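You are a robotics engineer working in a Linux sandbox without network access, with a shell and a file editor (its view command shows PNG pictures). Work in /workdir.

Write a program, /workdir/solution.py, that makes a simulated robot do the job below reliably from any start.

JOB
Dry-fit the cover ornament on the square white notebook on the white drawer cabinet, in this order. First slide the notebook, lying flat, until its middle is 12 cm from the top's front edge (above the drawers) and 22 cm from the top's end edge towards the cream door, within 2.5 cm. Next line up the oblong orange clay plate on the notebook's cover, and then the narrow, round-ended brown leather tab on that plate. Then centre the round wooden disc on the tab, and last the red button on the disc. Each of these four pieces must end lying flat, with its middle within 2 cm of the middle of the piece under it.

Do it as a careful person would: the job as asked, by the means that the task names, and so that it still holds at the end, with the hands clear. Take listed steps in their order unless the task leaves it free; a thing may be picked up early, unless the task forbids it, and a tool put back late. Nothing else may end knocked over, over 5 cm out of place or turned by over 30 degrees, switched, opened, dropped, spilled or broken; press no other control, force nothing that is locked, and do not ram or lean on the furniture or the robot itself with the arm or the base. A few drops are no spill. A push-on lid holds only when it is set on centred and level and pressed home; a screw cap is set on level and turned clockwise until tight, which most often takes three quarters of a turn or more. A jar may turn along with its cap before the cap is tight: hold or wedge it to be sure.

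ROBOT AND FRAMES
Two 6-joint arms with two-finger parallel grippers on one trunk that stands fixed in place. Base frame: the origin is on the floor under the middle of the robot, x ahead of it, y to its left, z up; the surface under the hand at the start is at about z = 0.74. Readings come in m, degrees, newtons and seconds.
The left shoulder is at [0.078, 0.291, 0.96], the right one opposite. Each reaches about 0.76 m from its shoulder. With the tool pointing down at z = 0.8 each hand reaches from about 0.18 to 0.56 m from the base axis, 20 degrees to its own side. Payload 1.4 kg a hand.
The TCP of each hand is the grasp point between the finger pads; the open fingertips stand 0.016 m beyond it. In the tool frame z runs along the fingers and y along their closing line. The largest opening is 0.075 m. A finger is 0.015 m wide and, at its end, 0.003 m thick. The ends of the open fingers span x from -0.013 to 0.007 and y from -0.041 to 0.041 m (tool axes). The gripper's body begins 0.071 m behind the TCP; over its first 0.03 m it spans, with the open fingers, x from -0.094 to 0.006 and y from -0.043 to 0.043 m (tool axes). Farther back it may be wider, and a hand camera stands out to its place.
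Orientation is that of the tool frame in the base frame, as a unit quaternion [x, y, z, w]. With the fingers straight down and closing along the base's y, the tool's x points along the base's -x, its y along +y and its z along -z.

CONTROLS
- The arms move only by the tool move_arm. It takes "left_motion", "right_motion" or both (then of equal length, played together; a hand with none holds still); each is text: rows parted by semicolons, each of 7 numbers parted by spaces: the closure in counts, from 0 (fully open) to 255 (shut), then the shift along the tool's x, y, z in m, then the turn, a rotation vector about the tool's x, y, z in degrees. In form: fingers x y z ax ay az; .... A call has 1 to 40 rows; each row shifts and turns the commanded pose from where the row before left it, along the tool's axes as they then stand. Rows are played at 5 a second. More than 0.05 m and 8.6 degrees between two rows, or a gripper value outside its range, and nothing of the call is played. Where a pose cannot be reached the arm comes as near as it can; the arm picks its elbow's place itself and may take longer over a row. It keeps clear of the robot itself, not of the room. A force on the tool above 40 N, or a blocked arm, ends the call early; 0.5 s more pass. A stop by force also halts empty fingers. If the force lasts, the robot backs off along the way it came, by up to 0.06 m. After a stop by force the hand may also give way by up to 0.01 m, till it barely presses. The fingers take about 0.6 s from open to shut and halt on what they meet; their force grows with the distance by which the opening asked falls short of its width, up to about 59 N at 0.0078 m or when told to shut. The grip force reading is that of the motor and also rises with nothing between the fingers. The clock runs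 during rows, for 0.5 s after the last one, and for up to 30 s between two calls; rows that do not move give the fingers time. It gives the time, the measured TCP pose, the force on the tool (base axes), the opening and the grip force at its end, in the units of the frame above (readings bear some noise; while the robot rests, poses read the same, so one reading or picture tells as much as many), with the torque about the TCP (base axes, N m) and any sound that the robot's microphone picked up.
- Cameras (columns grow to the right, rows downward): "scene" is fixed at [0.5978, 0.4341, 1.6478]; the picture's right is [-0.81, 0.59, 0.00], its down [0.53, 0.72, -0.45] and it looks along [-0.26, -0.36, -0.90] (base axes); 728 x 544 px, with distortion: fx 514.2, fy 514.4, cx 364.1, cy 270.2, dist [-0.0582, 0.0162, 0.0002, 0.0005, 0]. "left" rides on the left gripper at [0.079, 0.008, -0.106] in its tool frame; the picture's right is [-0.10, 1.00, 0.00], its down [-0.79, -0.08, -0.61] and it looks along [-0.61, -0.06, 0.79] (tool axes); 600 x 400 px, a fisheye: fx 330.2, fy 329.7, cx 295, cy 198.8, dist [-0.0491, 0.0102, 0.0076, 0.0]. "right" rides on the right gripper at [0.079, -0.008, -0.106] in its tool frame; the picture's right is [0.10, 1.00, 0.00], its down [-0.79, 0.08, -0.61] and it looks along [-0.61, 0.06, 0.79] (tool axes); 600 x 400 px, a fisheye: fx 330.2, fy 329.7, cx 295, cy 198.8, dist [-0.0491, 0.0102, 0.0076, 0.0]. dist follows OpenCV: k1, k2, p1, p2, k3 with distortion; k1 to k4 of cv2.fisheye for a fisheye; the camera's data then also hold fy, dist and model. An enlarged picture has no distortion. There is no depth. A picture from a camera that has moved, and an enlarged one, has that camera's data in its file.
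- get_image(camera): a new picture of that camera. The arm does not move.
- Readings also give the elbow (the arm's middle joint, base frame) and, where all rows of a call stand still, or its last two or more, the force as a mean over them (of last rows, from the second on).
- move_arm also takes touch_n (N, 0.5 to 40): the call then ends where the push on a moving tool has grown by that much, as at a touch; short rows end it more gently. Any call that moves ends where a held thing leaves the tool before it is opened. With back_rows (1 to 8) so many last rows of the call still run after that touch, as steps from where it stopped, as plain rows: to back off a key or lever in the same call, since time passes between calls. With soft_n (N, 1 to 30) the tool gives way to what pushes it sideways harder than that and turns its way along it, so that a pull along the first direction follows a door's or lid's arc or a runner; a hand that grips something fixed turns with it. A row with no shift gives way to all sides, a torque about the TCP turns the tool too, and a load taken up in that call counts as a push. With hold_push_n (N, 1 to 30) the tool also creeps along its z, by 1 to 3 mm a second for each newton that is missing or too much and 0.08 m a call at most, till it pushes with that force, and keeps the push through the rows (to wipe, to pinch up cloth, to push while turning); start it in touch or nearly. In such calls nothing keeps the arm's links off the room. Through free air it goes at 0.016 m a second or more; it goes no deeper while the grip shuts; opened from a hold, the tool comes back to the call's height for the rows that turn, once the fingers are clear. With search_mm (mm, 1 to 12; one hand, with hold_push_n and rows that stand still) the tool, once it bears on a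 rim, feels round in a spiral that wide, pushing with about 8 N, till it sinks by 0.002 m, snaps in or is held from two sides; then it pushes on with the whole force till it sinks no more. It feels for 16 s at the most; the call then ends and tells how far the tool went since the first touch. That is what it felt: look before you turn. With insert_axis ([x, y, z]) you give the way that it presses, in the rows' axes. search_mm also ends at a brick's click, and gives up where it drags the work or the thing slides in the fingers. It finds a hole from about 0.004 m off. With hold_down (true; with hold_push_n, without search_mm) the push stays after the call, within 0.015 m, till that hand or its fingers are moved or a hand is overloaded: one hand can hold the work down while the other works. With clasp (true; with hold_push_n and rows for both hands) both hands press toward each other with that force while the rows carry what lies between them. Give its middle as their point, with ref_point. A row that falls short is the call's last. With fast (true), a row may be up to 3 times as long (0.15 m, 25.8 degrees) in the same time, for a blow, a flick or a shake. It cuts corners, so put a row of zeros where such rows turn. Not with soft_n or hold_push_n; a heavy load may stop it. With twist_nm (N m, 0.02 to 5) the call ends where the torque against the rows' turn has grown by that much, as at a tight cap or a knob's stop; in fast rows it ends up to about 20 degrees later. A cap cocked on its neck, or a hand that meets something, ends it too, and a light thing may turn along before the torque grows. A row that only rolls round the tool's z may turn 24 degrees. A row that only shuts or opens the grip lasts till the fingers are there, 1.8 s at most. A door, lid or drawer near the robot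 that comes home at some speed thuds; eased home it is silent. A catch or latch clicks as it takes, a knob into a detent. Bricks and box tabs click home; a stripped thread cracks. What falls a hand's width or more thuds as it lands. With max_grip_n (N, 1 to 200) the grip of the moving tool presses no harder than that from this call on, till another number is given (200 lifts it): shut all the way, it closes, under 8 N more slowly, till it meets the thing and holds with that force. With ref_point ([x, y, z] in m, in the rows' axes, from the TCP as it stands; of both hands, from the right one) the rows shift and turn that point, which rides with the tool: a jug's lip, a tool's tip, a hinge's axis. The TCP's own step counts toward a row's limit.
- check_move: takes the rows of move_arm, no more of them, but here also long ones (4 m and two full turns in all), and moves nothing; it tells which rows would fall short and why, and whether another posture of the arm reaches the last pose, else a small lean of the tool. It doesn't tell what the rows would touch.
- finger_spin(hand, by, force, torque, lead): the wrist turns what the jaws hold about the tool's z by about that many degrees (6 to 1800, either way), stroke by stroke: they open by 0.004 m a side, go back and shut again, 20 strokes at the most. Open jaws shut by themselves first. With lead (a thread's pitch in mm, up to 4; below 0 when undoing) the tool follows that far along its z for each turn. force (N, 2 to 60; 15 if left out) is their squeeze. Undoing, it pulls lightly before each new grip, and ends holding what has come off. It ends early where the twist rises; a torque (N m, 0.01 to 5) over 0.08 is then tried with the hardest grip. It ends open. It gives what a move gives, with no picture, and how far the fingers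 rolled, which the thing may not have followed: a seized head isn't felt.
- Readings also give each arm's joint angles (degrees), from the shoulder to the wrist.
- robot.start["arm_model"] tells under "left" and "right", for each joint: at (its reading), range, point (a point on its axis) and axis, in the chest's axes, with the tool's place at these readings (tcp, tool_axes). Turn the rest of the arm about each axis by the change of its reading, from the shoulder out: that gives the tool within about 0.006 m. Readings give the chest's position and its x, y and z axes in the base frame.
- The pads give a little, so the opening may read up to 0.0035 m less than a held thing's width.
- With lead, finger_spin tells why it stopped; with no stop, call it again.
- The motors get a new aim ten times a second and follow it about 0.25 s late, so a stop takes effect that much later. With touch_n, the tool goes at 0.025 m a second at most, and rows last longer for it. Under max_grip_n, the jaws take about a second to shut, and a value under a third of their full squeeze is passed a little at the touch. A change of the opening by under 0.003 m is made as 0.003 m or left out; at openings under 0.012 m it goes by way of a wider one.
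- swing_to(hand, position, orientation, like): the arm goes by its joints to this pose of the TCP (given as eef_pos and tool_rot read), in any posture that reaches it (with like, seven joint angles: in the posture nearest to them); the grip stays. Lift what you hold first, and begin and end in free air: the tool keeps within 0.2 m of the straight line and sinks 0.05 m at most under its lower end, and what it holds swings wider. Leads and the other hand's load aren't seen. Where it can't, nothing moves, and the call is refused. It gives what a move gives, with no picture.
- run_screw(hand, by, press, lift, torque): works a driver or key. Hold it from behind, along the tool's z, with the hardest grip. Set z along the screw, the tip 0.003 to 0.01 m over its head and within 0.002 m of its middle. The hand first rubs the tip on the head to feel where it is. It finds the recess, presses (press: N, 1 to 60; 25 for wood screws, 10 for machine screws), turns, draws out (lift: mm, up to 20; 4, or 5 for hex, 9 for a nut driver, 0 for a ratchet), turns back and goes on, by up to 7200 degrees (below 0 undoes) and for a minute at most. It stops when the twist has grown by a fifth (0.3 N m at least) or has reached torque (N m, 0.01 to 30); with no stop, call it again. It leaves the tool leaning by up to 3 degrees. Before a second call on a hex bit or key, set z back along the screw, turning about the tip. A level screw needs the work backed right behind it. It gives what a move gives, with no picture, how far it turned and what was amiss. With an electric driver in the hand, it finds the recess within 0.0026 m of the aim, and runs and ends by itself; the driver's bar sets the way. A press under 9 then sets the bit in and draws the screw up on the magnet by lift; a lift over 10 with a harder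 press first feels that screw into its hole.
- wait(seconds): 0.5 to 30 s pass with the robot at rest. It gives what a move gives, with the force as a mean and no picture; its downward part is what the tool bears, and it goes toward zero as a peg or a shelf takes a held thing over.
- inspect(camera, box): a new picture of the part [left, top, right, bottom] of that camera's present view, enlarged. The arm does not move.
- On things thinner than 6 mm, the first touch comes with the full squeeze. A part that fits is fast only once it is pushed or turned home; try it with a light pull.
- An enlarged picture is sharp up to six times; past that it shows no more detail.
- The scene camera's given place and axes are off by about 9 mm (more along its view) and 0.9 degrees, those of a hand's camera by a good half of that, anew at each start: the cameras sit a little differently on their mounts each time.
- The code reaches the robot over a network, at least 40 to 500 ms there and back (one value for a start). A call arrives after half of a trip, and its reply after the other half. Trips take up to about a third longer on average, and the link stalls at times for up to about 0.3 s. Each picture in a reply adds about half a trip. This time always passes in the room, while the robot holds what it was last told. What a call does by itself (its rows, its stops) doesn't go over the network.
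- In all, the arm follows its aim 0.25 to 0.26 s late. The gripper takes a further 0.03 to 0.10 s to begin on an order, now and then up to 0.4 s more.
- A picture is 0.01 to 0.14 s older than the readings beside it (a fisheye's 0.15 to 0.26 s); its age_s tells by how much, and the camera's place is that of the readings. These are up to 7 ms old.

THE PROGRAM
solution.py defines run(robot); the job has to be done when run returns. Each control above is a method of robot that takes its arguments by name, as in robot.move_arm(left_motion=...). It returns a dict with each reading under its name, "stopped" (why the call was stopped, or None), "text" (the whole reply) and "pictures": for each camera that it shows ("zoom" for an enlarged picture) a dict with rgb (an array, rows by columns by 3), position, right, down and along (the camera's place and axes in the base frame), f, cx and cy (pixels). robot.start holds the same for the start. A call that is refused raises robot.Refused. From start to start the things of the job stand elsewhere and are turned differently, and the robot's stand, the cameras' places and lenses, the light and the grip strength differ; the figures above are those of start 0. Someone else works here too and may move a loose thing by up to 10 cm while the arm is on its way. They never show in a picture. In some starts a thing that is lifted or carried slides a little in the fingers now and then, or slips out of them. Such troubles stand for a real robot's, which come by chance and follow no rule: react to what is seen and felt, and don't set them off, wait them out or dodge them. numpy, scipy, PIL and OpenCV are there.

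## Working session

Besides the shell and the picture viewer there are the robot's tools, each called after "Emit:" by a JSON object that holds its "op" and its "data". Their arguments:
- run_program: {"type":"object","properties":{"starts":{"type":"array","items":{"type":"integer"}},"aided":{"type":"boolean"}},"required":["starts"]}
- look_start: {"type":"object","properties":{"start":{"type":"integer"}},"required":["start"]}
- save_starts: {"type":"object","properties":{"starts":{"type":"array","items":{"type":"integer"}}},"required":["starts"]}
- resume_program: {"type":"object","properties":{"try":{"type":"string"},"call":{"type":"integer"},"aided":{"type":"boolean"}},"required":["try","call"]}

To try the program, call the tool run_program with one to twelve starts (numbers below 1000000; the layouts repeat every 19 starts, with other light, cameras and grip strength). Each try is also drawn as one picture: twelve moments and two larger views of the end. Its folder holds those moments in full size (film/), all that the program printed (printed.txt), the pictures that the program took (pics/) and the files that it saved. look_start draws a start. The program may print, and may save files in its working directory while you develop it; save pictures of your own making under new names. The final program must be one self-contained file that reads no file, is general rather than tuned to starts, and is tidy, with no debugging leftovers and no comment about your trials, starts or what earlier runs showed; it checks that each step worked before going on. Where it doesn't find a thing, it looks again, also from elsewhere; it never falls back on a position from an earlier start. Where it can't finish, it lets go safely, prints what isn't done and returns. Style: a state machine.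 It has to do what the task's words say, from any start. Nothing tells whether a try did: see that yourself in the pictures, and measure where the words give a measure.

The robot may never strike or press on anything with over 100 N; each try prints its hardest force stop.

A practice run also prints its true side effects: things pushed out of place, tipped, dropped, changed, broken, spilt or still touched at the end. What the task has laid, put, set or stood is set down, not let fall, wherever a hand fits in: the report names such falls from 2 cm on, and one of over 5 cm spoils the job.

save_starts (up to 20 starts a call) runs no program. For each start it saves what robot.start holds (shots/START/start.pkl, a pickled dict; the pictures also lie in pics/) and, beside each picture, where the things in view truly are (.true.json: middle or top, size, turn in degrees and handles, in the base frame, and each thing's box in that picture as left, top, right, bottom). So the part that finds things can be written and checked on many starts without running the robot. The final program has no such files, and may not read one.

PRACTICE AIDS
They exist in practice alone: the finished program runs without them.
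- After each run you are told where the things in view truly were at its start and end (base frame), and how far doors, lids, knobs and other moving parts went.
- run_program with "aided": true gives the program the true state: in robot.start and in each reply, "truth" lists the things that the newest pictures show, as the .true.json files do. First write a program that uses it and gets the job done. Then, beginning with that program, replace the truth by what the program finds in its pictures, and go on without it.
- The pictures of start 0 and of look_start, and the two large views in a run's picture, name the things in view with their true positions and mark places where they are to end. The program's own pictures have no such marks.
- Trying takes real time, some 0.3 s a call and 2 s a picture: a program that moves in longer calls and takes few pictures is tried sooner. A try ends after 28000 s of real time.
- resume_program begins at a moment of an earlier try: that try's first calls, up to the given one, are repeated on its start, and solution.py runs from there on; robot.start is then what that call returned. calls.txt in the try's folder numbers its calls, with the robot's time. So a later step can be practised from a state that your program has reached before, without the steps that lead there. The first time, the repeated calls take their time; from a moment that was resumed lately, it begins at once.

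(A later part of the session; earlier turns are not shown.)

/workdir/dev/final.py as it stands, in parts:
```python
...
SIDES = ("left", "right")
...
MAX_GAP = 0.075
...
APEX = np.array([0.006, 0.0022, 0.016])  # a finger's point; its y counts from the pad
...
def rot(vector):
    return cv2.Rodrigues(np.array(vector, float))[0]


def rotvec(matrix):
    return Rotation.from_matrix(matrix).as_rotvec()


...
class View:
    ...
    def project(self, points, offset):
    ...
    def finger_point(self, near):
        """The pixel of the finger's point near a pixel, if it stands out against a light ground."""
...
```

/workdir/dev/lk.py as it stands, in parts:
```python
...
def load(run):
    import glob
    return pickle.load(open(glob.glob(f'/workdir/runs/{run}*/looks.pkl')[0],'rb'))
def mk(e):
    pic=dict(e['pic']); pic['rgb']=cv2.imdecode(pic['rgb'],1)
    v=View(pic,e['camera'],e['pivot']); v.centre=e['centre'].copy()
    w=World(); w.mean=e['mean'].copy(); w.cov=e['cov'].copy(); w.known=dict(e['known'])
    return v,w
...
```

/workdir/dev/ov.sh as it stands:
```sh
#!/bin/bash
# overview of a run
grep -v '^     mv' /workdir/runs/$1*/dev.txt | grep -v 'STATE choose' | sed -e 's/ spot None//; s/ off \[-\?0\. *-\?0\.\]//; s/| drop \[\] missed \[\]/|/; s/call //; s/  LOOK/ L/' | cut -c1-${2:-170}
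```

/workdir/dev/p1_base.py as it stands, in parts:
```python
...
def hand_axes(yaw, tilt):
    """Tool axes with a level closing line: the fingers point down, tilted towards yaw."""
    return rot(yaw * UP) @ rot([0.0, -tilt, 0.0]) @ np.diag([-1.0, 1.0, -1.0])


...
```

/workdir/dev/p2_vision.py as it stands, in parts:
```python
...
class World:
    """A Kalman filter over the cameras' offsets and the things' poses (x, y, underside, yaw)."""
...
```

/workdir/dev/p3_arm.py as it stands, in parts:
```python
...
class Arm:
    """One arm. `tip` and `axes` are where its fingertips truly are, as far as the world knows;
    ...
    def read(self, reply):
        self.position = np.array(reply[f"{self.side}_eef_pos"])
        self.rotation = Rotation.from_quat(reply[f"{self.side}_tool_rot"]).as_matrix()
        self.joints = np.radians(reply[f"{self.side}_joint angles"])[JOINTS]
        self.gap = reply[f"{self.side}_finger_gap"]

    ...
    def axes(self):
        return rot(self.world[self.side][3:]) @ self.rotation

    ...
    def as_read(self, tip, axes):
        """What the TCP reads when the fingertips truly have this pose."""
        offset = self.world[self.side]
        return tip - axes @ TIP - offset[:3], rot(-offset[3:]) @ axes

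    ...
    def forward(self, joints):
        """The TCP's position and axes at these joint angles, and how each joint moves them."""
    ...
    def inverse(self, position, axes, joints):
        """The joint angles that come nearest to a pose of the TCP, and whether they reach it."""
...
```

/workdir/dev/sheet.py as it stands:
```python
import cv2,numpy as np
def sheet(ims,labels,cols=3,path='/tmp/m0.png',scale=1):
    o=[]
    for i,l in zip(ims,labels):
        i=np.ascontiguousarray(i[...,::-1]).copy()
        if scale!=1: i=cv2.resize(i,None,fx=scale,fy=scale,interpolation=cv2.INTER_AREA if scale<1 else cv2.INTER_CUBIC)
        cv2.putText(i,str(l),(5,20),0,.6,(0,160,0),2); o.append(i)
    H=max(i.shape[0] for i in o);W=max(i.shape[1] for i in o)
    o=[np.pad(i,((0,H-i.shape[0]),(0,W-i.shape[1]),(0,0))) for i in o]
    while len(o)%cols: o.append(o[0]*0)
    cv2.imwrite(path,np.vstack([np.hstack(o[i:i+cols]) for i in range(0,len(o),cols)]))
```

View /tmp/m0.png

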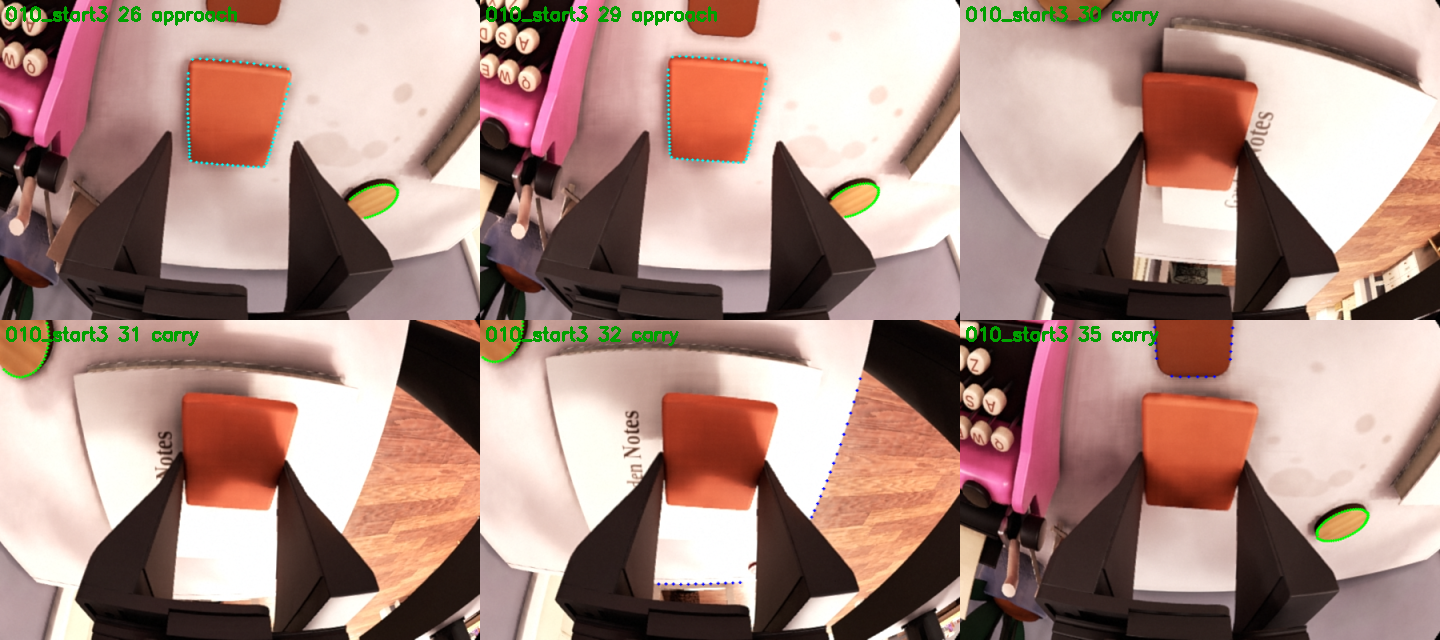

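```bash
cd /workdir/dev; ./ov.sh 010_start6 140 | sed -n 5,24p; awk '/STATE slide/{n++} n==2||n==6' ../runs/010_start6/dev.txt | grep mv | cut -c6-130 | head -48
```

```text
 L 3 14 left 0.3s not104[-0,-3,-1d] pla70[-5,-2,-1d] tab54[-7,-3,-1d] but36[1,2] | off [ 8.  -0.1 -6.8] [-2.4 -1.3  1.3] 
 L 4 17 left 0.3s not91[-2,-2,-1d] pla70[-5,-2,-1d] tab44[-6,-3,-1d] dis47[-6,-3] | off [ 6.4 -4.5 -5.4] [-3.  -0.2  1.3] 
 L 5 20 left 0.3s not88[-3,-0,-1d] pla59[-4,-1,-0d] dis59[-5,-1] | off [ 9.  -0.2 -7.2] [-2.7 -2.   1.3] 
 L 6 23 left 0.3s pla59[-4,-1,0d] dis44[-4,0] but36[-4,3] | off [ 1.8  5.9 -4.2] [-2.  -2.4  2.3] 
 L 7 26 left 0.2s not92[-4,1,-0d] but36[-4,3] cor34[-1,3,-0d] | off [-0.4  9.8 -6.3] [-1.9 -2.2  2.4] 
STATE inspect notebook spot [462.2  12.3] left tilt 20 yaw -30->-30 gap 75
 L 8 30 left 0.3s not91[-5,3,0d] pla70[-4,-1,0d] tab54[-3,-1,1d] dis42[-4,1] | off [ 5.9 -1.3 -3.2] [-2.8 -1.2  1.9] 
STATE slide notebook spot [461.5  13.3] left tilt 20 yaw -30->-30 gap 75
STATE check notebook spot [461.5  13.3] left tilt 20 yaw -30->-30 gap 75
 L 9 51 left 0.7s not83*[-4,0,1d] pla32[-4,-1,1d] tab22[-3,-0,1d] dis60[-4,1] but36[-5,2] cor41[-3,3,0d] | off [ 1.9  1.6 -7.3] [-2.2 -1.3  
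 L 10 54 left 0.3s not93[-4,1,0d] dis58[-5,2] but18[-5,1] cor32[-2,2,-0d] | off [  0.8  -9.7 -10.2] [-1.9 -1.3  2.2] 
STATE inspect notebook spot [462.1  11.8] left tilt 15 yaw -30->-30 gap 75
 L 11 58 left 0.3s not95[-5,2,0d] pla68[-4,-0,0d] tab53[-4,1,1d] | off [ 5.3 -5.  -6.8] [-2.8 -1.2  1.7] 
STATE slide notebook spot [461.9  12.2] left tilt 15 yaw -30->-30 gap 75
STATE check notebook spot [461.9  12.2] left tilt 15 yaw -30->-30 gap 75
 L 12 79 left 0.3s not99[-10,-3,0d] pla30[-10,-3,1d] tab20[-9,-2,1d] dis60[-11,-1] but36[-11,-1] cor40[-9,-1,0d] | off [-4.  -1.2 -8.7] [-2.
 L 13 82 left 0.3s not76[-10,-2,0d] dis58[-11,-1] but17[-10,-2] cor29[-8,-1,0d] | off [ -4.6 -12.2  -9.7] [-1.9 -1.3  2.3] 
STATE inspect notebook spot [456.4   8.9] left tilt 10 yaw -30->-30 gap 75
 L 14 86 left 0.3s not92[-10,-1,0d] pla69[-10,-3,0d] tab35[-10,-2,1d] dis28[-11,-1] | off [-1.  -7.4 -7.5] [-2.7 -1.   2.1] 
STATE slide notebook spot [456.3   9.2] left tilt 10 yaw -30->-30 gap 75
mv 59 l go<slide tip [526.7  55.7 793.2] lag [-0.7 -0.1  5. ] [-0.7 -0.2 -0.2] gap 75.0 F [-6.4, 4.6, 0.1]
mv 60 l nudge<settle<slide tip [526.6  55.9 780. ] lag [-1.4 -0.3  5.2] [-0.3  0.1  0.1] gap 75.0 F [-4.8, 2.0, 0.6]
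mv 61 l nudge<lower<slide tip [529.6  53.9 775.2] lag [ 1.5 -2.2  7.9] [-0.6 -0.4  0. ] gap 75.0 F [-1.7, 1.2, 2.6]
mv 62 l nudge<lower<slide tip [525.5  56.  764.6] lag [-1.1 -1.3  3. ] [-0.4 -0.   0. ] gap 75.0 F [-1.7, 0.7, 1.0]
mv 63 l nudge<lower<slide tip [526.1  55.5 763.7] lag [-0.6 -1.8  5.1] [-0.5 -0.2  0. ] gap 75.0 F [2.0, -0.8, 1.2]
mv 64 l nudge<lower<slide tip [526.8  55.5 762.8] lag [ 0.1 -1.8  7.2] [-0.6 -0.3  0. ] gap 75.0 F [-4.2, 2.4, 1.1]
mv 65 l nudge<lower<slide tip [527.   55.1 759.5] lag [ 0.3 -2.2  6.8] [-0.6 -0.4  0. ] gap 75.0 F [0.6, 0.0, 1.6]
mv 66 l nudge<lower<slide tip [527.5  55.1 758.4] lag [ 0.7 -2.1  8.7] [-0.7 -0.5  0.1] gap 75.0 F [0.1, -0.4, 1.7]
mv 67 l nudge<lower<slide tip [525.9  55.5 753.6] lag [-0.8 -1.8  7. ] [-0.6 -0.3  0. ] gap 75.0 F [-0.4, 0.5, 1.5]
mv 68 l nudge<lower<slide tip [525.9  55.5 753.4] lag [-0.8 -1.8  9.8] [-0.6 -0.3  0. ] gap 75.0 F [-1.6, 1.9, 2.7]
mv 69 l nudge<lower<slide tip [525.9  55.5 753.3] lag [-0.8 -1.8 12.7] [-0.6 -0.3  0. ] gap 75.0 F [-1.4, 0.1, 4.0]
mv 70 l nudge<bear<slide tip [525.9  55.4 752.9] lag [-0.8 -1.9 25.6] [-0.6 -0.3  0. ] gap 74.8 F [-2.1, 1.8, 8.2]
mv 71 l nudge<drag<slide tip [517.6  44.1 754.9] lag [31.7  6.4 27.3] [-0.3 -6.2  1.6] gap 74.6 F [6.5, 1.0, 7.1]
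mv 72 l nudge<drag<slide tip [491.1  23.3 753.9] lag [39.1 -5.3 26.1] [-2.6 -7.8  1.7] gap 74.8 F [7.2, 0.3, 4.8]
mv 73 l nudge<drag<slide tip [465.    5.9 753.4] lag [39.  -9.2 25.6] [-3.1 -7.4  1.6] gap 74.8 F [6.5, 0.7, 6.5]
mv 74 l nudge<drag<slide tip [451.9   9.  751.8] lag [ 39.5 -19.6  23.9] [-5.1 -7.9  1.6] gap 75.0 F [6.4, -2.2, 4.9]
mv 75 l nudge<drag<slide tip [452.2   7.4 753.1] lag [ 0.3 -1.5 25.8] [-0.2 -0.3 -0.1] gap 74.8 F [-6.9, 5.0, 9.4]
mv 76 l nudge<rise<slide tip [448.6  10.6 795. ] lag [ -3.    1.5 -11.1] [ 0.7  0.9 -0.1] gap 75.0 F [0.5, 0.5, -2.2]
mv 77 l go<travel<measure_notebook tip [447.2  -1.6 889.5] lag [-0.7 -3.  -8.1] [ 0.5  0.5 -0.7] gap 75.0 F [4.1, -4.2, 0.7]
mv 80 l go<travel<measure_notebook tip [432.2 116.5 902. ] lag [-1.6 -3.7 -5.8] [-0.1  0.7  0.2] gap 75.0 F [4.5, -2.5, -0.4]
mv 83 l go<travel<overlook tip [450.6  53.  879.8] lag [ 0.1  1.3 -0.2] [ 0.1  0.5 -0.2] gap 75.0 F [-4.9, 3.5, -1.4]
mv 84 l go<travel<overlook tip [451.1  49.7 853.1] lag [ 0.4 -1.9  4.2] [-0.3 -0.1 -0.1] gap 75.0 F [1.4, 0.3, 1.1]
mv 168 l go<slide tip [470.9  17.7 790.6] lag [0.6 1.2 2.5] [-0.1 -0.4 -0.1] gap 75.0 F [-5.8, 4.5, 0.2]
mv 169 l nudge<settle<slide tip [471.1  16.1 780.7] lag [1.4 0.6 4.1] [-0.3 -0.7 -0.1] gap 75.0 F [-2.8, 2.3, 0.4]
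mv 170 l nudge<settle<slide tip [469.8  16.5 775.3] lag [0.9 0.5 3.3] [-0.  -0.5 -0.2] gap 75.0 F [-4.9, 3.5, 0.4]
mv 171 l nudge<lower<slide tip [469.7  14.9 770.6] lag [ 0.8 -1.1  4.4] [-0.  -0.5 -0.2] gap 75.0 F [-1.4, 2.3, 1.3]
mv 172 l nudge<lower<slide tip [470.7  14.3 769.3] lag [ 1.5 -2.7  7. ] [-0.1 -0.7 -0.2] gap 75.0 F [-0.9, 0.5, 2.3]
mv 173 l nudge<lower<slide tip [470.3  15.4 765.6] lag [ 1.4 -2.9  6.7] [-0.2 -0.6 -0.1] gap 75.0 F [-1.0, 0.7, 1.5]
mv 174 l nudge<lower<slide tip [470.1  16.  760.2] lag [ 1.2 -2.3  4.3] [-0.2 -0.6 -0.1] gap 75.0 F [0.3, -0.7, 2.2]
mv 175 l nudge<lower<slide tip [469.7  16.5 756.7] lag [ 0.8 -1.8  3.8] [-0.  -0.5 -0. ] gap 75.0 F [-1.4, 0.7, 1.1]
mv 176 l nudge<lower<slide tip [469.5  16.4 754.4] lag [ 0.6 -1.9  4.5] [-0.  -0.5 -0. ] gap 75.0 F [-5.2, 3.5, 1.0]
mv 177 l nudge<lower<slide tip [470.7  15.3 752.4] lag [ 1.8 -2.9  5.5] [-0.2 -0.7 -0.2] gap 75.0 F [-1.2, -0.2, 2.4]
mv 178 l nudge<lower<slide tip [471.   15.9 752.3] lag [ 2.  -2.4  8.4] [-0.2 -0.8 -0. ] gap 75.0 F [0.4, -1.5, 3.3]
mv 179 l nudge<lower<slide tip [471.2  15.9 752.2] lag [ 2.2 -2.4 11.3] [-0.2 -0.8 -0. ] gap 75.0 F [-5.3, 3.7, 3.7]
mv 180 l nudge<bear<slide tip [471.2  16.5 751.8] lag [ 2.2 -1.8 25.6] [-0.2 -0.8 -0. ] gap 74.8 F [-0.9, -1.2, 8.7]
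mv 181 l nudge<drag<slide tip [462.3   6.7 753.3] lag [31.5  5.  27. ] [-0.7 -5.9  1.1] gap 74.6 F [6.3, 1.6, 9.0]
mv 182 l nudge<drag<slide tip [440.6  -2.  752.1] lag [ 42.5 -11.8  25.6] [-3.8 -8.8  1.7] gap 74.8 F [7.5, 0.0, 5.9]
mv 183 l nudge<drag<slide tip [442.7  -3.6 751.9] lag [ 1.8 -1.5 25.7] [-0.1 -1.   0.5] gap 74.8 F [-0.7, 0.9, 7.7]
mv 184 l nudge<rise<slide tip [438.9   0.4 792.9] lag [ -1.5   2.2 -12.9] [1.2 0.7 0.4] gap 75.0 F [-0.3, -0.5, -2.9]
mv 185 l go<travel<measure_notebook tip [430.8  -7.7 889.5] lag [-1.7 -0.2 -8. ] [ 0.5  0.6 -0.3] gap 75.0 F [-1.4, 0.4, -1.4
mv 188 l go<travel<measure_notebook tip [420.2 110.6 899.8] lag [-2.2 -2.9 -7.7] [-0.4  0.8  0.2] gap 75.0 F [-1.3, -0.1, -2.
mv 191 l go<travel<overlook tip [446.4  48.7 881. ] lag [-0.5  0.9  1.4] [-0.  -0.1  0.8] gap 75.0 F [-1.3, 2.4, 0.4]
mv 192 l go<travel<overlook tip [447.   48.3 848.2] lag [-0.4  0.7 -1.5] [ 0.  -0.3  0.8] gap 75.0 F [2.9, -1.6, 1.0]
```

```bash
cd /workdir/dev; cat > slides.py <<'E'
from lk import *
import re,glob
for d in sorted(sum((glob.glob(f'/workdir/runs/{a}*/') for a in sys.argv[1:]),[])):
    run=d.split('/')[-2]; L=pickle.load(open(d+'looks.pkl','rb')); T=open(d+'dev.txt').read().split('\n'); out=[]
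    for i in range(1,len(L)):
        if L[i]['state']=='check' and L[i-1]['state']=='inspect' and 'notebook' in L[i]['truth']:
            a,b=L[i-1]['truth']['notebook'],L[i]['truth']['notebook']
            mv=[l for l in T if l.startswith('     mv') and L[i-1]['n']<int(l.split()[1])<L[i]['n'] and ('drag' in l or 'bear' in l)]
            if not mv: continue
            tip=[np.array(re.search(r'tip \[(.*?)\]',l)[1].split(),float) for l in mv]
            out.append('%.0f/%.0f'%(np.linalg.norm(b[:2]-a[:2])*1000,np.linalg.norm((tip[-1]-tip[0])[:2])))
    g=L[-1]['truth']['corner'][:2]+[.1185,-.22]
    print(run,'notebook/finger mm',' '.join(out),'end err',(L[-1]['truth']['notebook'][:2]-g)*1000)
E
python slides.py 007 009 010
```

```text
007_start0 notebook/finger mm 133/133 end err [ 2. -8.]
007_start1 notebook/finger mm 86/110 50/64 end err [7. 4.]
007_start2 notebook/finger mm 123/139 25/27 end err [-1. -1.]
007_start3 notebook/finger mm  end err [117.  80.]
009_start1 notebook/finger mm 84/115 62/71 end err [ 1. -3.]
010_start3 notebook/finger mm 42/144 74/101 4/27 11/25 end err [13.  2.]
010_start4 notebook/finger mm 107/144 26/41 end err [11.  1.]
010_start5 notebook/finger mm 83/138 34/61 9/28 end err [15.  8.]
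010_start6 notebook/finger mm 60/144 39/88 6/46 2/40 4/37 2/35 1/31 2/32 1/25 end err [21. 11.]
010_start7 notebook/finger mm 57/94 26/37 end err [9. 7.]
010_start8 notebook/finger mm 73/87 68/83 3/12 end err [8. 6.]
```

```bash
cd /workdir/dev; awk '/STATE approach disc/{n++} n==1' ../runs/010_start5/dev.txt | cut -c3-150 | head -24; python - <<'E'
from lk import *
L=load('010_start5'); idx=[i for i,e in enumerate(L) if e['state']=='approach'][2:]
print(idx,[ (L[i]['truth']['disc'][:2]*1000).round().tolist() for i in idx])
E
./ov.sh 010_start5 | grep "STATE approach disc"; python lk.py 010_start5:32,33,35,38 cols=2 s=0.8
```

```text
ATE approach disc spot None right tilt 15 yaw 15->46 gap 64 off [-0.  0.]
   mv 215 r set_gap<approach tip [ 506.7 -161.9  841.6] lag [1.3 1.3 3.6] [ 0.1 -0.8  0.2] gap 64.4 F [0.4, 1.4, 1.0]
   mv 216 r go<approach tip [ 559.9 -159.1  780.7] lag [0.5 3.1 4.4] [ 0.  -0.6  0.1] gap 64.4 F [-6.2, -1.0, -0.3]
   mv 217 r nudge<settle<approach tip [ 561.3 -160.9  769.9] lag [2.5 4.1 6.6] [ 0.  -0.9  0.1] gap 64.4 F [1.7, 1.3, 1.6]
   mv 218 r nudge<settle<approach tip [ 559.1 -164.   764. ] lag [2.2 2.2 6. ] [ 0.1 -0.8  0. ] gap 64.4 F [-1.5, -0.1, 1.0]
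   mv 219 r nudge<settle<approach tip [ 559.1 -163.8  763.9] lag [2.2 0.8 7.1] [ 0.1 -0.9 -0. ] gap 64.4 F [-0.7, -0.1, 0.4]
   mv 220 r nudge<settle<approach tip [ 558.2 -163.1  760.2] lag [1.3 0.1 4.6] [-0.1 -0.6 -0. ] gap 64.4 F [-8.2, -2.5, 0.8]
LOOK 31 call 222 right 0.2s dis60[-25,-13] | drop [] missed [] off [-10.7 -11.1  -7.2] [ 2.2  3.6 -1.6] 
   mv 223 r nudge<settle<approach tip [ 560.4 -164.7  761.4] lag [ 2.9 -2.2  5.2] [ 0.3 -0.9  0.2] gap 64.4 F [-7.2, -2.8, 1.0]
   mv 224 r nudge<settle<approach tip [ 558.2 -160.8  762.1] lag [ 2.  -0.9  5.3] [ 0.4 -0.6  0. ] gap 64.4 F [-6.6, -3.0, 0.9]
LOOK 32 call 226 right 0.2s dis60[-25,-13] | drop [] missed [] off [-10.4 -12.7  -8.5] [ 2.5  3.1 -1.6] 
ATE grasp disc spot None right tilt 15 yaw 15->46 gap 64 off [-0.  0.]
   mv 227 r nudge<lower<grasp tip [ 557.4 -161.2  753.2] lag [0.9 0.1 5.5] [ 0.5 -0.1  0. ] gap 64.4 F [-4.0, -2.7, 2.0]
   mv 228 r nudge<lower<grasp tip [ 557.  -161.6  747.7] lag [-0.5  0.1  4.8] [ 0.3  0.1 -0. ] gap 64.4 F [-6.6, -2.9, 0.7]
   mv 229 r nudge<lower<grasp tip [ 558.2 -161.7  744.6] lag [-0.5  0.2  4.7] [ 0.3  0.1 -0. ] gap 64.4 F [-6.2, -1.8, 0.4]
   mv 230 r nudge<lower<grasp tip [ 559.5 -161.5  742. ] lag [0.8 0.4 5.1] [ 0.4  0.  -0.1] gap 64.4 F [-1.0, -1.0, 1.5]
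   mv 231 r nudge<lower<grasp tip [ 561.2 -160.7  741.5] lag [2.4 1.1 7.6] [ 0.5 -0.3  0. ] gap 64.4 F [-3.1, -1.7, 1.9]
   mv 232 r nudge<lower<grasp tip [ 561.3 -160.6  737.9] lag [2.5 1.2 7. ] [ 0.5 -0.3  0. ] gap 64.4 F [-2.1, -1.5, 1.7]
   mv 233 r nudge<lower<grasp tip [ 561.9 -160.2  735.9] lag [3.  1.6 8. ] [ 0.4 -0.6  0. ] gap 64.4 F [-0.7, 0.4, 2.1]
   mv 234 r nudge<lower<grasp tip [ 561.8 -160.4  735.7] lag [ 3.   1.4 10.8] [ 0.4 -0.5  0. ] gap 64.4 F [-2.6, -0.7, 3.1]
   mv 235 r nudge<lower<grasp tip [ 561.9 -160.7  735.4] lag [ 3.1  1.1 13.5] [ 0.4 -0.5 -0.1] gap 64.4 F [-6.7, -2.0, 3.3]
   mv 236 r set_gap<grasp tip [ 567.  -161.6  735.3] lag [ 7.9  0.3 13.4] [ 0.2 -1.3 -0.1] gap 0.9 F [-1.2, -0.4, 3.3]
   mv 237 r nudge<bear<ease tip [ 566.8 -161.1  736.2] lag [ 7.7  0.8 -1.1] [ 0.2 -1.3 -0. ] gap 0.7 F [3.0, 0.9, -1.0]
   mv 238 r nudge<ease<release tip [ 565.7 -161.1  736.5] lag [ 6.7  0.8 -2.8] [ 0.2 -1.2 -0. ] gap 0.7 F [4.4, 1.7, -0.5]
[31, 32, 35, 38, 39, 42, 43, 44, 47, 48, 51, 52, 55, 56, 57, 60, 61, 62, 65, 66, 67] [[584.0, -149.0], [584.0, -149.0], [610.0, -145.0], [635.0, -148.0], [635.0, -148.0], [657.0, -143.0], [657.0, -143.0], [657.0, -143.0], [660.0, -144.0], [660.0, -144.0], [674.0, -146.0], [674.0, -146.0], [695.0, -142.0], [695.0, -142.0], [695.0, -142.0], [716.0, -141.0], [716.0, -141.0], [716.0, -141.0], [725.0, -139.0], [725.0, -139.0], [725.0, -139.0]]
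STATE approach disc right tilt 15 yaw 15->46 gap 64
STATE approach disc right tilt 20 yaw 15->46 gap 64
STATE approach disc right tilt 25 yaw 15->46 gap 64
STATE approach disc right tilt 25 yaw 15->46 gap 64
STATE approach disc right tilt 25 yaw 15->46 gap 64
STATE approach disc right tilt 30 yaw 15->46 gap 64
STATE approach disc right tilt 25 yaw 15->46 gap 64
STATE approach disc right tilt 25 yaw 15->46 gap 64
STATE approach disc right tilt 25 yaw 15->46 gap 64
```

View /tmp/m0.png

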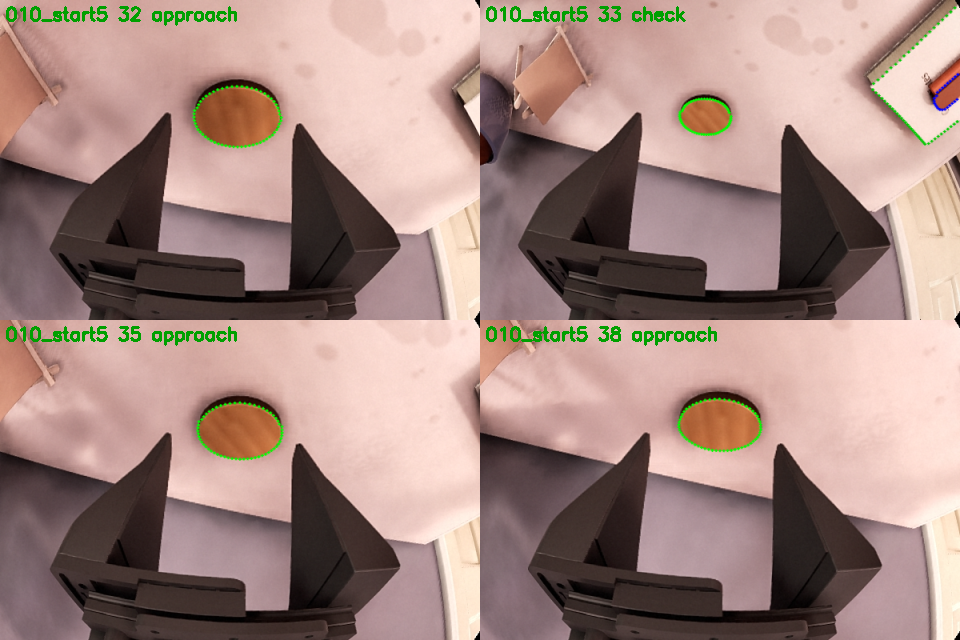

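```bash
cd /workdir/dev; cat > touch.py <<'E'
import re,glob,sys,numpy as np
for d in sorted(sum((glob.glob(f'/workdir/runs/{a}*/') for a in sys.argv[1:]),[])):
    T=open(d+'dev.txt').read().split('\n'); out=[]; st=''
    for l in T:
        if l.startswith('STATE'): st=l.split()
        if 'set_gap<grasp' in l:
            z=float(re.search(r'tip \[(.*?)\]',l)[1].split()[2]); g=float(re.search(r'gap (\S+)',l)[1])
            out.append('%s/%s%s:%.0f%s'%(st[2][:3],l.split()[2],st[st.index('tilt')+1],z-740,'' if g>10 else '!'))
    print(d.split('/')[-2],' '.join(out[:9]),'|',' '.join(l[7:8]+l[l.rindex('['):] for l in T if l.startswith('mounts')))
E
python touch.py 007 009 010; python - <<'E'
import json
for s in (0,3,5,8):
    t=json.load(open(f'/workdir/shots/{s}/pics/000_scene.true.json'))
    t=t['things'] if isinstance(t,dict) else t
    print(s,[(x['name'][-8:],x.get('size')) for x in t if x['name'].split()[-1] in('notebook','slab','tab','blank','button')])
E
```

```text
007_start0 pla/r10:12 tab/r10:1 tab/r10:2 dis/r20:-2 but/l0:2 | l[ 4.3 -3.9  0.1] r[ 5.5  0.6 -8.1]
007_start1 pla/r0:4 tab/r0:-0 dis/r15:-2 but/l0:3 but/l0:28 | l[ 1.2  6.3 -2.2] r[-7.5  0.4  2.1]
007_start2 pla/r0:3 tab/r0:-1 dis/r10:-3 but/l0:2 | l[-1.   3.3  1. ] r[-0.8 -3.9  2.2]
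007_start3  | l[-3.8 -1.  -2.1] r[-1.1  2.3  9.8]
009_start1 pla/r0:3 tab/r0:0 dis/r0:-2 but/l0:4 | l[ 1.4  6.  -1.9] r[-7.3 -0.3  2.3]
010_start3 pla/r10:3 pla/r10:4 pla/r10:4 tab/r10:0 dis/r20:-1 but/l0:3 | l[-3.6 -1.5  3.8] r[-1.   2.6  9.4]
010_start4 pla/r10:4 tab/r10:-0 dis/r15:-2 but/l0:-7 | l[0, 17] None r[-3.3 -1.7 -3.7]
010_start5 pla/r5:-3 tab/r5:-4 dis/r15:-5! dis/r20:-5! dis/r25:-2! dis/r25:7! dis/r25:3! dis/r30:0! dis/r25:-1! | l[-6.5  3.7  0.4] r[1, 0] None
010_start6  | l[0, 32] None r[8.1 1.3 2.3]
010_start7 pla/r0:0 tab/r0:-1 dis/r5:-3 but/l0:2 | l[-1.8  2.2  8. ] r[ 7.  -3.5 -8.1]
010_start8 pla/r0:11 tab/r0:10 dis/r20:5 dis/l0:30 dis/r0:33 dis/r0:6 but/l0:1 | l[ 4.5 -0.  -0.6] r[-15.7  -5.5  13.6]
0 [('notebook', [0.16, 0.16, 0.02]), ('lay slab', [0.07, 0.05, 0.008]), ('ther tab', [0.08, 0.032, 0.002]), ('et blank', [0.052, 0.049, 0.008]), ('t button', [0.03, 0.03, 0.005])]
3 [('notebook', [0.16, 0.16, 0.02]), ('lay slab', [0.07, 0.05, 0.008]), ('ther tab', [0.08, 0.032, 0.002]), ('et blank', [0.052, 0.049, 0.008]), ('t button', [0.03, 0.03, 0.005])]
5 [('notebook', [0.16, 0.16, 0.02]), ('lay slab', [0.07, 0.05, 0.008]), ('ther tab', [0.08, 0.032, 0.002]), ('et blank', [0.052, 0.049, 0.008]), ('t button', [0.03, 0.03, 0.005])]
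8 [('notebook', [0.16, 0.16, 0.02]), ('lay slab', [0.07, 0.05, 0.008]), ('ther tab', [0.08, 0.032, 0.002]), ('et blank', [0.052, 0.049, 0.008]), ('t button', [0.03, 0.03, 0.005])]
```

```bash
cd /workdir/dev; cat > fing.py <<'E'
from lk import *
from scipy.spatial.transform import Rotation
NOM={'left':np.array([.079,.008,-.106]),'right':np.array([.079,-.008,-.106])}
CAMAX={'left':np.array([[-.1,1,0],[-.79,-.08,-.61],[-.61,-.06,.79]]).T,'right':np.array([[.1,1,0],[-.79,.08,-.61],[-.61,.06,.79]]).T}
def near(v,side,sign):
    R=v.axes@rot(rotvec(CAMAX[side])).T
    return v.project(v.pivot+R@((APEX+[0,MAX_GAP/2,0])*[1,sign,1]),np.zeros(6))
if __name__=='__main__':
    rows=[]
    for a in sys.argv[1:]:
        run,side=a.split(':'); L=[e for e in load(run) if e['camera']==side and e['state'] in('survey','inspect','check')][:5]; row=[]
        for e in L:
            v,w=mk(e); v.centre=np.array(v.picture['position'])
            for sign in (-1,1):
                n=near(v,side,sign); p=v.finger_point(n)
                im=cv2.resize(cv2.getRectSubPix(v.picture['rgb'],(71,81),tuple(n)),None,fx=2,fy=2)
                if p is not None: cv2.circle(im,tuple(((p-n+[35.5,40.5])*2).astype(int)),2,(0,255,0),-1)
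                row.append(im)
        row+= [row[0]*0]*(10-len(row)); rows.append(np.hstack(row))
    cv2.imwrite('/tmp/m0.png',np.vstack(rows)[...,::-1])
E
python fing.py 010_start4:left 010_start5:right 010_start6:left 010_start8:right 010_start3:right
```

```text
(no output)
```

View /tmp/m0.png

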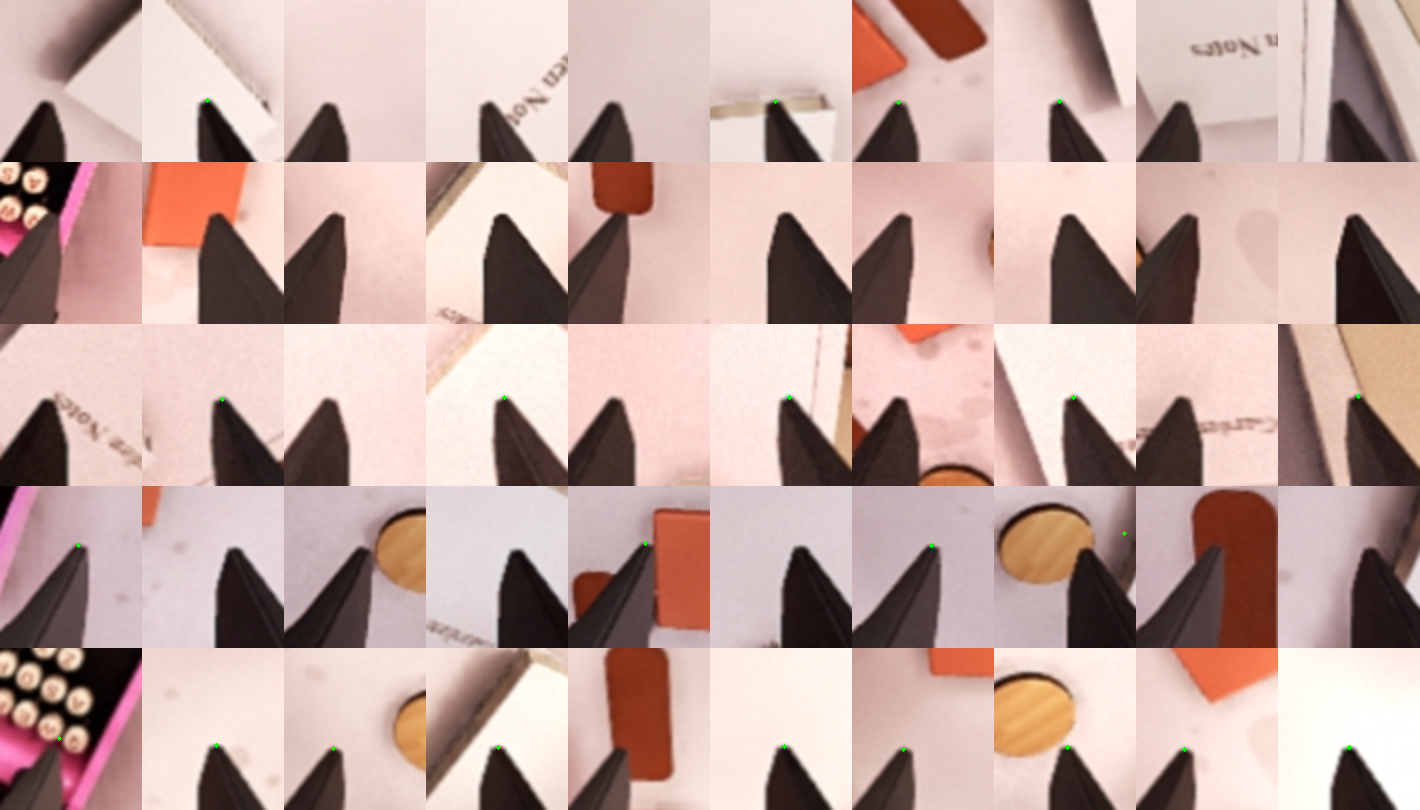

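```bash
cd /workdir/dev; cat > fstat.py <<'E'
from fing import *
import glob
def fp(self, near):
    scale, size = 3, np.array([61, 91])
    patch = cv2.getRectSubPix(self.value, tuple(size), tuple(near+[0,10]))
    patch = cv2.resize(patch, None, fx=scale, fy=scale)
    dark, light = np.percentile(patch, [5, 75])
    labels = cv2.connectedComponents((patch < (dark + light) / 2).astype(np.uint8))[1]
    low = labels[-1][labels[-1] > 0]
    if light - dark < 0.4 or len(low) == 0: return None
    ys, xs = np.nonzero(labels == np.bincount(low).argmax())
    top = ys.min()
    w=[np.count_nonzero(ys == top + d * scale) / scale for d in (2,4,8,16,24)]
    point = np.array([xs[ys < top + 2 * scale].mean(), top])
    return [*(near+[0,10] + (point - 1) / scale - (size - 1) / 2),*w]
for d in sorted(glob.glob('/workdir/runs/0[01][7-90]*/looks.pkl')):
    L=pickle.load(open(d,'rb'))
    for side in SIDES:
        E=[e for e in L if e['camera']==side and e['state'] in('survey','inspect','check')][:10]
        V=[mk(e)[0] for e in E]; o=''
        for sign in (-1,1):
            r=[]
            for v in V:
                v.centre=np.array(v.picture['position']); x=fp(v,near(v,side,sign))
                if x: r.append(x)
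            r=np.array(r); m=np.median(r,axis=0); g=np.linalg.norm(r[:,:2]-m[:2],axis=1)<1.5
            o+=f" {g.sum()}/{len(r)} w{np.median(r[g,2:],axis=0)} sd{r[g,:2].std(axis=0)}"
        print(d.split('/')[-2][2:],side[0],o)
E
python fstat.py 2>&1 | head -24
```

```text
numpy/_core/fromnumeric.py:3860: RuntimeWarning: Mean of empty slice.
  return _methods._mean(a, axis=axis, dtype=dtype,
numpy/_core/_methods.py:136: RuntimeWarning: invalid value encountered in divide
  ret = um.true_divide(
numpy/_core/_methods.py:222: RuntimeWarning: Degrees of freedom <= 0 for slice
  ret = _var(a, axis=axis, dtype=dtype, out=out, ddof=ddof,
numpy/_core/_methods.py:180: RuntimeWarning: invalid value encountered in divide
  arrmean = um.true_divide(arrmean, div, out=arrmean,
numpy/_core/_methods.py:211: RuntimeWarning: invalid value encountered in divide
  ret = um.true_divide(
7_start0 l  8/8 w[ 7.3  9.  12.7 20.  25.5] sd[0.1 0.1] 6/8 w[ 7.3  9.7 13.  20.3 26. ] sd[0.1 0.1]
7_start0 r  7/10 w[ 6.7  8.3 12.  18.3 24. ] sd[0.  0.1] 8/10 w[ 6.8  9.  13.  20.7 26.3] sd[0.2 0.1]
7_start1 l  10/10 w[ 7.3  9.5 13.5 21.7 28. ] sd[0.2 0.2] 10/10 w[ 7.3  9.  12.2 18.  23.7] sd[0.2 0.1]
7_start1 r  9/10 w[ 8.   9.7 13.3 20.3 27.3] sd[0.1 0.2] 7/10 w[ 7.7  9.7 13.7 22.  28.7] sd[0.  0.1]
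7_start2 l  10/10 w[ 7.3  9.3 13.3 21.3 28. ] sd[0.2 0.3] 8/9 w[ 7.3  9.3 12.7 19.8 25.8] sd[0.3 0.2]
7_start2 r  0/10 w[nan nan nan nan nan] sd[nan nan] 10/10 w[ 7.8  9.8 14.  22.3 29.3] sd[0.2 0.2]
7_start3 l  4/4 w[ 7.7 10.  13.7 21.3 28. ] sd[0.1 0.1] 4/4 w[ 7.8  9.7 13.5 20.5 26.7] sd[0.1 0.1]
7_start3 r  3/5 w[ 7.7 10.  13.3 20.3 25. ] sd[0.  0.2] 5/5 w[ 7.7  9.7 13.7 21.3 28.3] sd[0.1 0.1]
9_start1 l  10/10 w[ 7.3  9.7 13.7 21.7 28. ] sd[0.2 0.1] 10/10 w[ 7.   9.  12.  17.8 23.7] sd[0.1 0.1]
9_start1 r  7/8 w[ 8.  10.  13.3 20.  27. ] sd[0.1 0.2] 8/8 w[ 7.8 10.  14.  22.  28.7] sd[0.  0.1]
0_start3 l  8/10 w[ 7.7 10.  14.  21.3 28. ] sd[0.2 0.2] 8/10 w[ 7.5  9.7 13.7 20.  26.3] sd[0.1 0.1]
0_start3 r  7/10 w[ 8.  10.  13.3 20.  25.7] sd[0.1 0.2] 10/10 w[ 7.7  9.7 13.7 21.7 28.3] sd[0.2 0.1]
0_start4 l  9/10 w[ 7.7 10.  14.  22.  27.7] sd[0.1 0.2] 9/10 w[ 7.3  9.7 12.7 18.7 24.7] sd[0.1 0.2]
0_start4 r  7/8 w[ 7.3  9.7 13.  20.  26.3] sd[0.1 0.3] 8/8 w[ 7.3  9.3 13.7 21.7 28. ] sd[0.1 0.1]
```

```bash
cd /workdir/dev; cat > /workdir/solution.py <<'E'
def run(robot):
    t=robot.start["text"]; print(t[:900])
    for i in range(3):
        r=robot.wait(seconds=0.5); print(r["right_eef_pos"],r["right_joint angles"],r["right_contact_force"])
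E
python - <<'E'
import pickle
exec(open('p1_base.py').read()+open('p2_vision.py').read()+open('p3_arm.py').read())
np.set_printoptions(precision=1,suppress=True,linewidth=200)
class R: start=pickle.load(open('/workdir/shots/3/start.pkl','rb'))
w=World(); a=Arm(R,w,'right')
print(np.degrees(a.limits))
w.mean[w.slot['right']]=[-.0078,-.0018,-.002,*np.radians([-4,5.3,1.9])]
s,sa=a.as_read(np.array([.4658,-.1814,.784]),hand_axes(0,np.radians(10))); p,ax=a.as_read(np.array([.489,.072,.781]),hand_axes(np.radians(86),np.radians(10)))
tw=rotvec(ax@sa.T); j=a.home
for sh in np.linspace(0,1,14)[[0,4,8,9,10,11,12,13]]:
    pose=s+sh*(p-s),rot(sh*tw)@sa
    j,ok=a.inverse(*pose,j); f=a.forward(j)
    print(ok,np.degrees(j),(f[0]-pose[0])*1000,np.degrees(rotvec(f[1]@pose[1].T)))
E
```

```text
[[-146.3  -86.3   19.   -86.3    3.7 -116.3]
 [ 171.3  116.3  173.3   86.3  176.3  116.3]]
True [14.8 38.5 94.1 31.6 90.5 17. ] [-0.1 -0.  -0. ] [ 0. -0.  0.]
True [24.8 45.3 82.2 36.  88.8  0.5] [-0. -0. -0.] [ 0. -0. -0.]
True [ 33.3  55.9  62.8  45.2  86.6 -17.5] [-0.1 -0.  -0. ] [ 0. -0. -0.]
True [ 35.1  59.4  56.   48.6  86.1 -22.2] [-0.1 -0.1 -0. ] [ 0. -0. -0.]
True [ 36.9  63.9  47.4  53.1  85.5 -27. ] [-0. -0. -0.] [ 0. -0. -0.]
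True [ 38.6  70.   35.5  59.4  85.  -32. ] [-0. -0. -0.] [ 0. -0.  0.]
False [ 40.2  78.3  19.   67.7  84.4 -37. ] [-2.1 -1.7 -0.4] [ 0.3 -0.3  0. ]
False [ 41.7  78.5  19.   66.7  83.9 -42.1] [-8.2 -7.1 -1.7] [ 1.1 -1.3  0. ]
```

Emit:
{"op": "resume_program", "data": {"try": "010_start3", "call": 185}}

```text
start 3: the program ran to its end; ended at 393 s after 3 calls; force stops 0; side effects: clay slab is still touched; picture: runs/011_start3/film.png
truly, at the start (base frame, m): notebook middle [0.53, 0.14, 0.75], turned 180.0 degrees; side cabinet top top [0.512, -0.1, 0.74], turned -90.0 degrees; polymer clay slab middle [0.476, -0.181, 0.744], turned 180.0 degrees; stiff leather tab middle [0.381, -0.184, 0.741], turned 180.0 degrees; wooden magnet blank middle [0.546, -0.053, 0.744], turned 137.0 degrees; coat button middle [0.337, 0.235, 0.742], turned 146.0 degrees; typewriter q key middle [0.423, -0.267, 0.778], slid to -0.0 (shut 0.0, open 0.003); typewriter a key middle [0.408, -0.267, 0.772], slid to -0.0 (shut 0.0, open 0.003); typewriter z key middle [0.389, -0.273, 0.766], slid to -0.0 (shut 0.0, open 0.003); typewriter w key middle [0.419, -0.278, 0.778], slid to -0.0 (shut 0.0, open 0.003); typewriter s key middle [0.403, -0.279, 0.772], slid to -0.0 (shut 0.0, open 0.003); typewriter e key middle [0.414, -0.29, 0.778], slid to -0.0 (shut 0.0, open 0.003); typewriter x key middle [0.385, -0.285, 0.766], slid to -0.0 (shut 0.0, open 0.003); typewriter d key middle [0.398, -0.291, 0.772], slid to -0.0 (shut 0.0, open 0.003); typewriter r key middle [0.409, -0.302, 0.778], slid to -0.0 (shut 0.0, open 0.003); typewriter c key middle [0.38, -0.297, 0.766], slid to -0.0 (shut 0.0, open 0.003)
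truly, at the end (base frame, m): notebook middle [0.426, 0.062, 0.75], turned 176.0 degrees; side cabinet top top [0.512, -0.1, 0.74], turned -90.0 degrees; polymer clay slab middle [0.485, 0.03, 0.771], turned -95.0 degrees; stiff leather tab middle [0.381, -0.184, 0.741], turned 180.0 degrees; wooden magnet blank middle [0.546, -0.053, 0.744], turned 137.0 degrees; coat button middle [0.337, 0.235, 0.742], turned 146.0 degrees; washi drawer middle [0.456, 0.082, 0.61], slid to 0.0 (shut 0.0, open 0.3); typewriter q key middle [0.423, -0.267, 0.778], slid to -0.0 (shut 0.0, open 0.003); typewriter a key middle [0.408, -0.267, 0.772], slid to -0.0 (shut 0.0, open 0.003); typewriter w key middle [0.419, -0.278, 0.778], slid to -0.0 (shut 0.0, open 0.003); typewriter z key middle [0.389, -0.273, 0.766], slid to -0.0 (shut 0.0, open 0.003); typewriter s key middle [0.403, -0.279, 0.772], slid to -0.0 (shut 0.0, open 0.003); typewriter e key middle [0.414, -0.29, 0.778], slid to -0.0 (shut 0.0, open 0.003); typewriter x key middle [0.385, -0.285, 0.766], slid to -0.0 (shut 0.0, open 0.003); typewriter d key middle [0.398, -0.291, 0.772], slid to -0.0 (shut 0.0, open 0.003); typewriter r key middle [0.409, -0.302, 0.778], slid to -0.0 (shut 0.0, open 0.003)
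truly, parts that move: typewriter q key slides from 0 (shut) to 3 (open) mm: -0 at the start, -0 to -0 on the way, -0 at the end; typewriter a key slides from 0 (shut) to 3 (open) mm: -0 at the start, -0 to -0 on the way, -0 at the end; typewriter z key slides from 0 (shut) to 3 (open) mm: -0 at the start, -0 to -0 on the way, -0 at the end; typewriter w key slides from 0 (shut) to 3 (open) mm: -0 at the start, -0 to -0 on the way, -0 at the end; typewriter s key slides from 0 (shut) to 3 (open) mm: -0 at the start, -0 to -0 on the way, -0 at the end; typewriter e key slides from 0 (shut) to 3 (open) mm: -0 at the start, -0 to -0 on the way, -0 at the end; typewriter x key slides from 0 (shut) to 3 (open) mm: -0 at the start, -0 to -0 on the way, -0 at the end; typewriter d key slides from 0 (shut) to 3 (open) mm: -0 at the start, -0 to -0 on the way, -0 at the end
t: 389.3
left_eef_pos: [0.2722, 0.4396, 0.9455]
left_tool_rot: [0.001, 0.999, 0.03, -0.014]
left_contact_force: [0.3, -0.2, 0.1]
left_torque: [0.0, 0.0, 0.0]
left_finger_gap: 0.075
left_finger_force: 0.0
left_joint angles: [-26.4, 4.7, 0.0, 107.9, 67.3, 93.8, -26.6]
left_elbow: [0.097, 0.3181, 1.223]
right_eef_pos: [0.5116, 0.0815, 0.8519]
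right_tool_rot: [-0.657, 0.721, 0.047, 0.217]
right_contact_force: [-28.7, -26.6, 6.6]
right_torque: [-0.37, 0.86, -0.15]
right_finger_gap: 0.0495
right_finger_force: 16.0
right_joint angles: [41.4, 70.3, 0.0, 25.1, 59.6, 84.3, -42.0]
right_elbow: [0.261, -0.1219, 1.0491]
right joints allow a turn about the tool's z of: [0.0, -70.0]
chest position: [-0.0002, -0.0002, 0.9599]
chest axes: [[1.0, 0.0, 0.0001], [0.0, 1.0, 0.0], [-0.0001, 0.0, 1.0]]
[0.4905, 0.0595, 0.799] [41.3, 72.5, 0.0, 30.9, 60.2, 84.7, -42.0] [-25.2, -21.9, -8.8]
[0.4905, 0.0596, 0.7992] [41.3, 72.5, 0.0, 30.9, 60.2, 84.7, -42.0] [-25.8, -22.2, -10.1]
[0.4906, 0.0597, 0.7994] [41.3, 72.4, 0.0, 30.9, 60.2, 84.7, -42.0] [-26.0, -22.1, -9.4]
```

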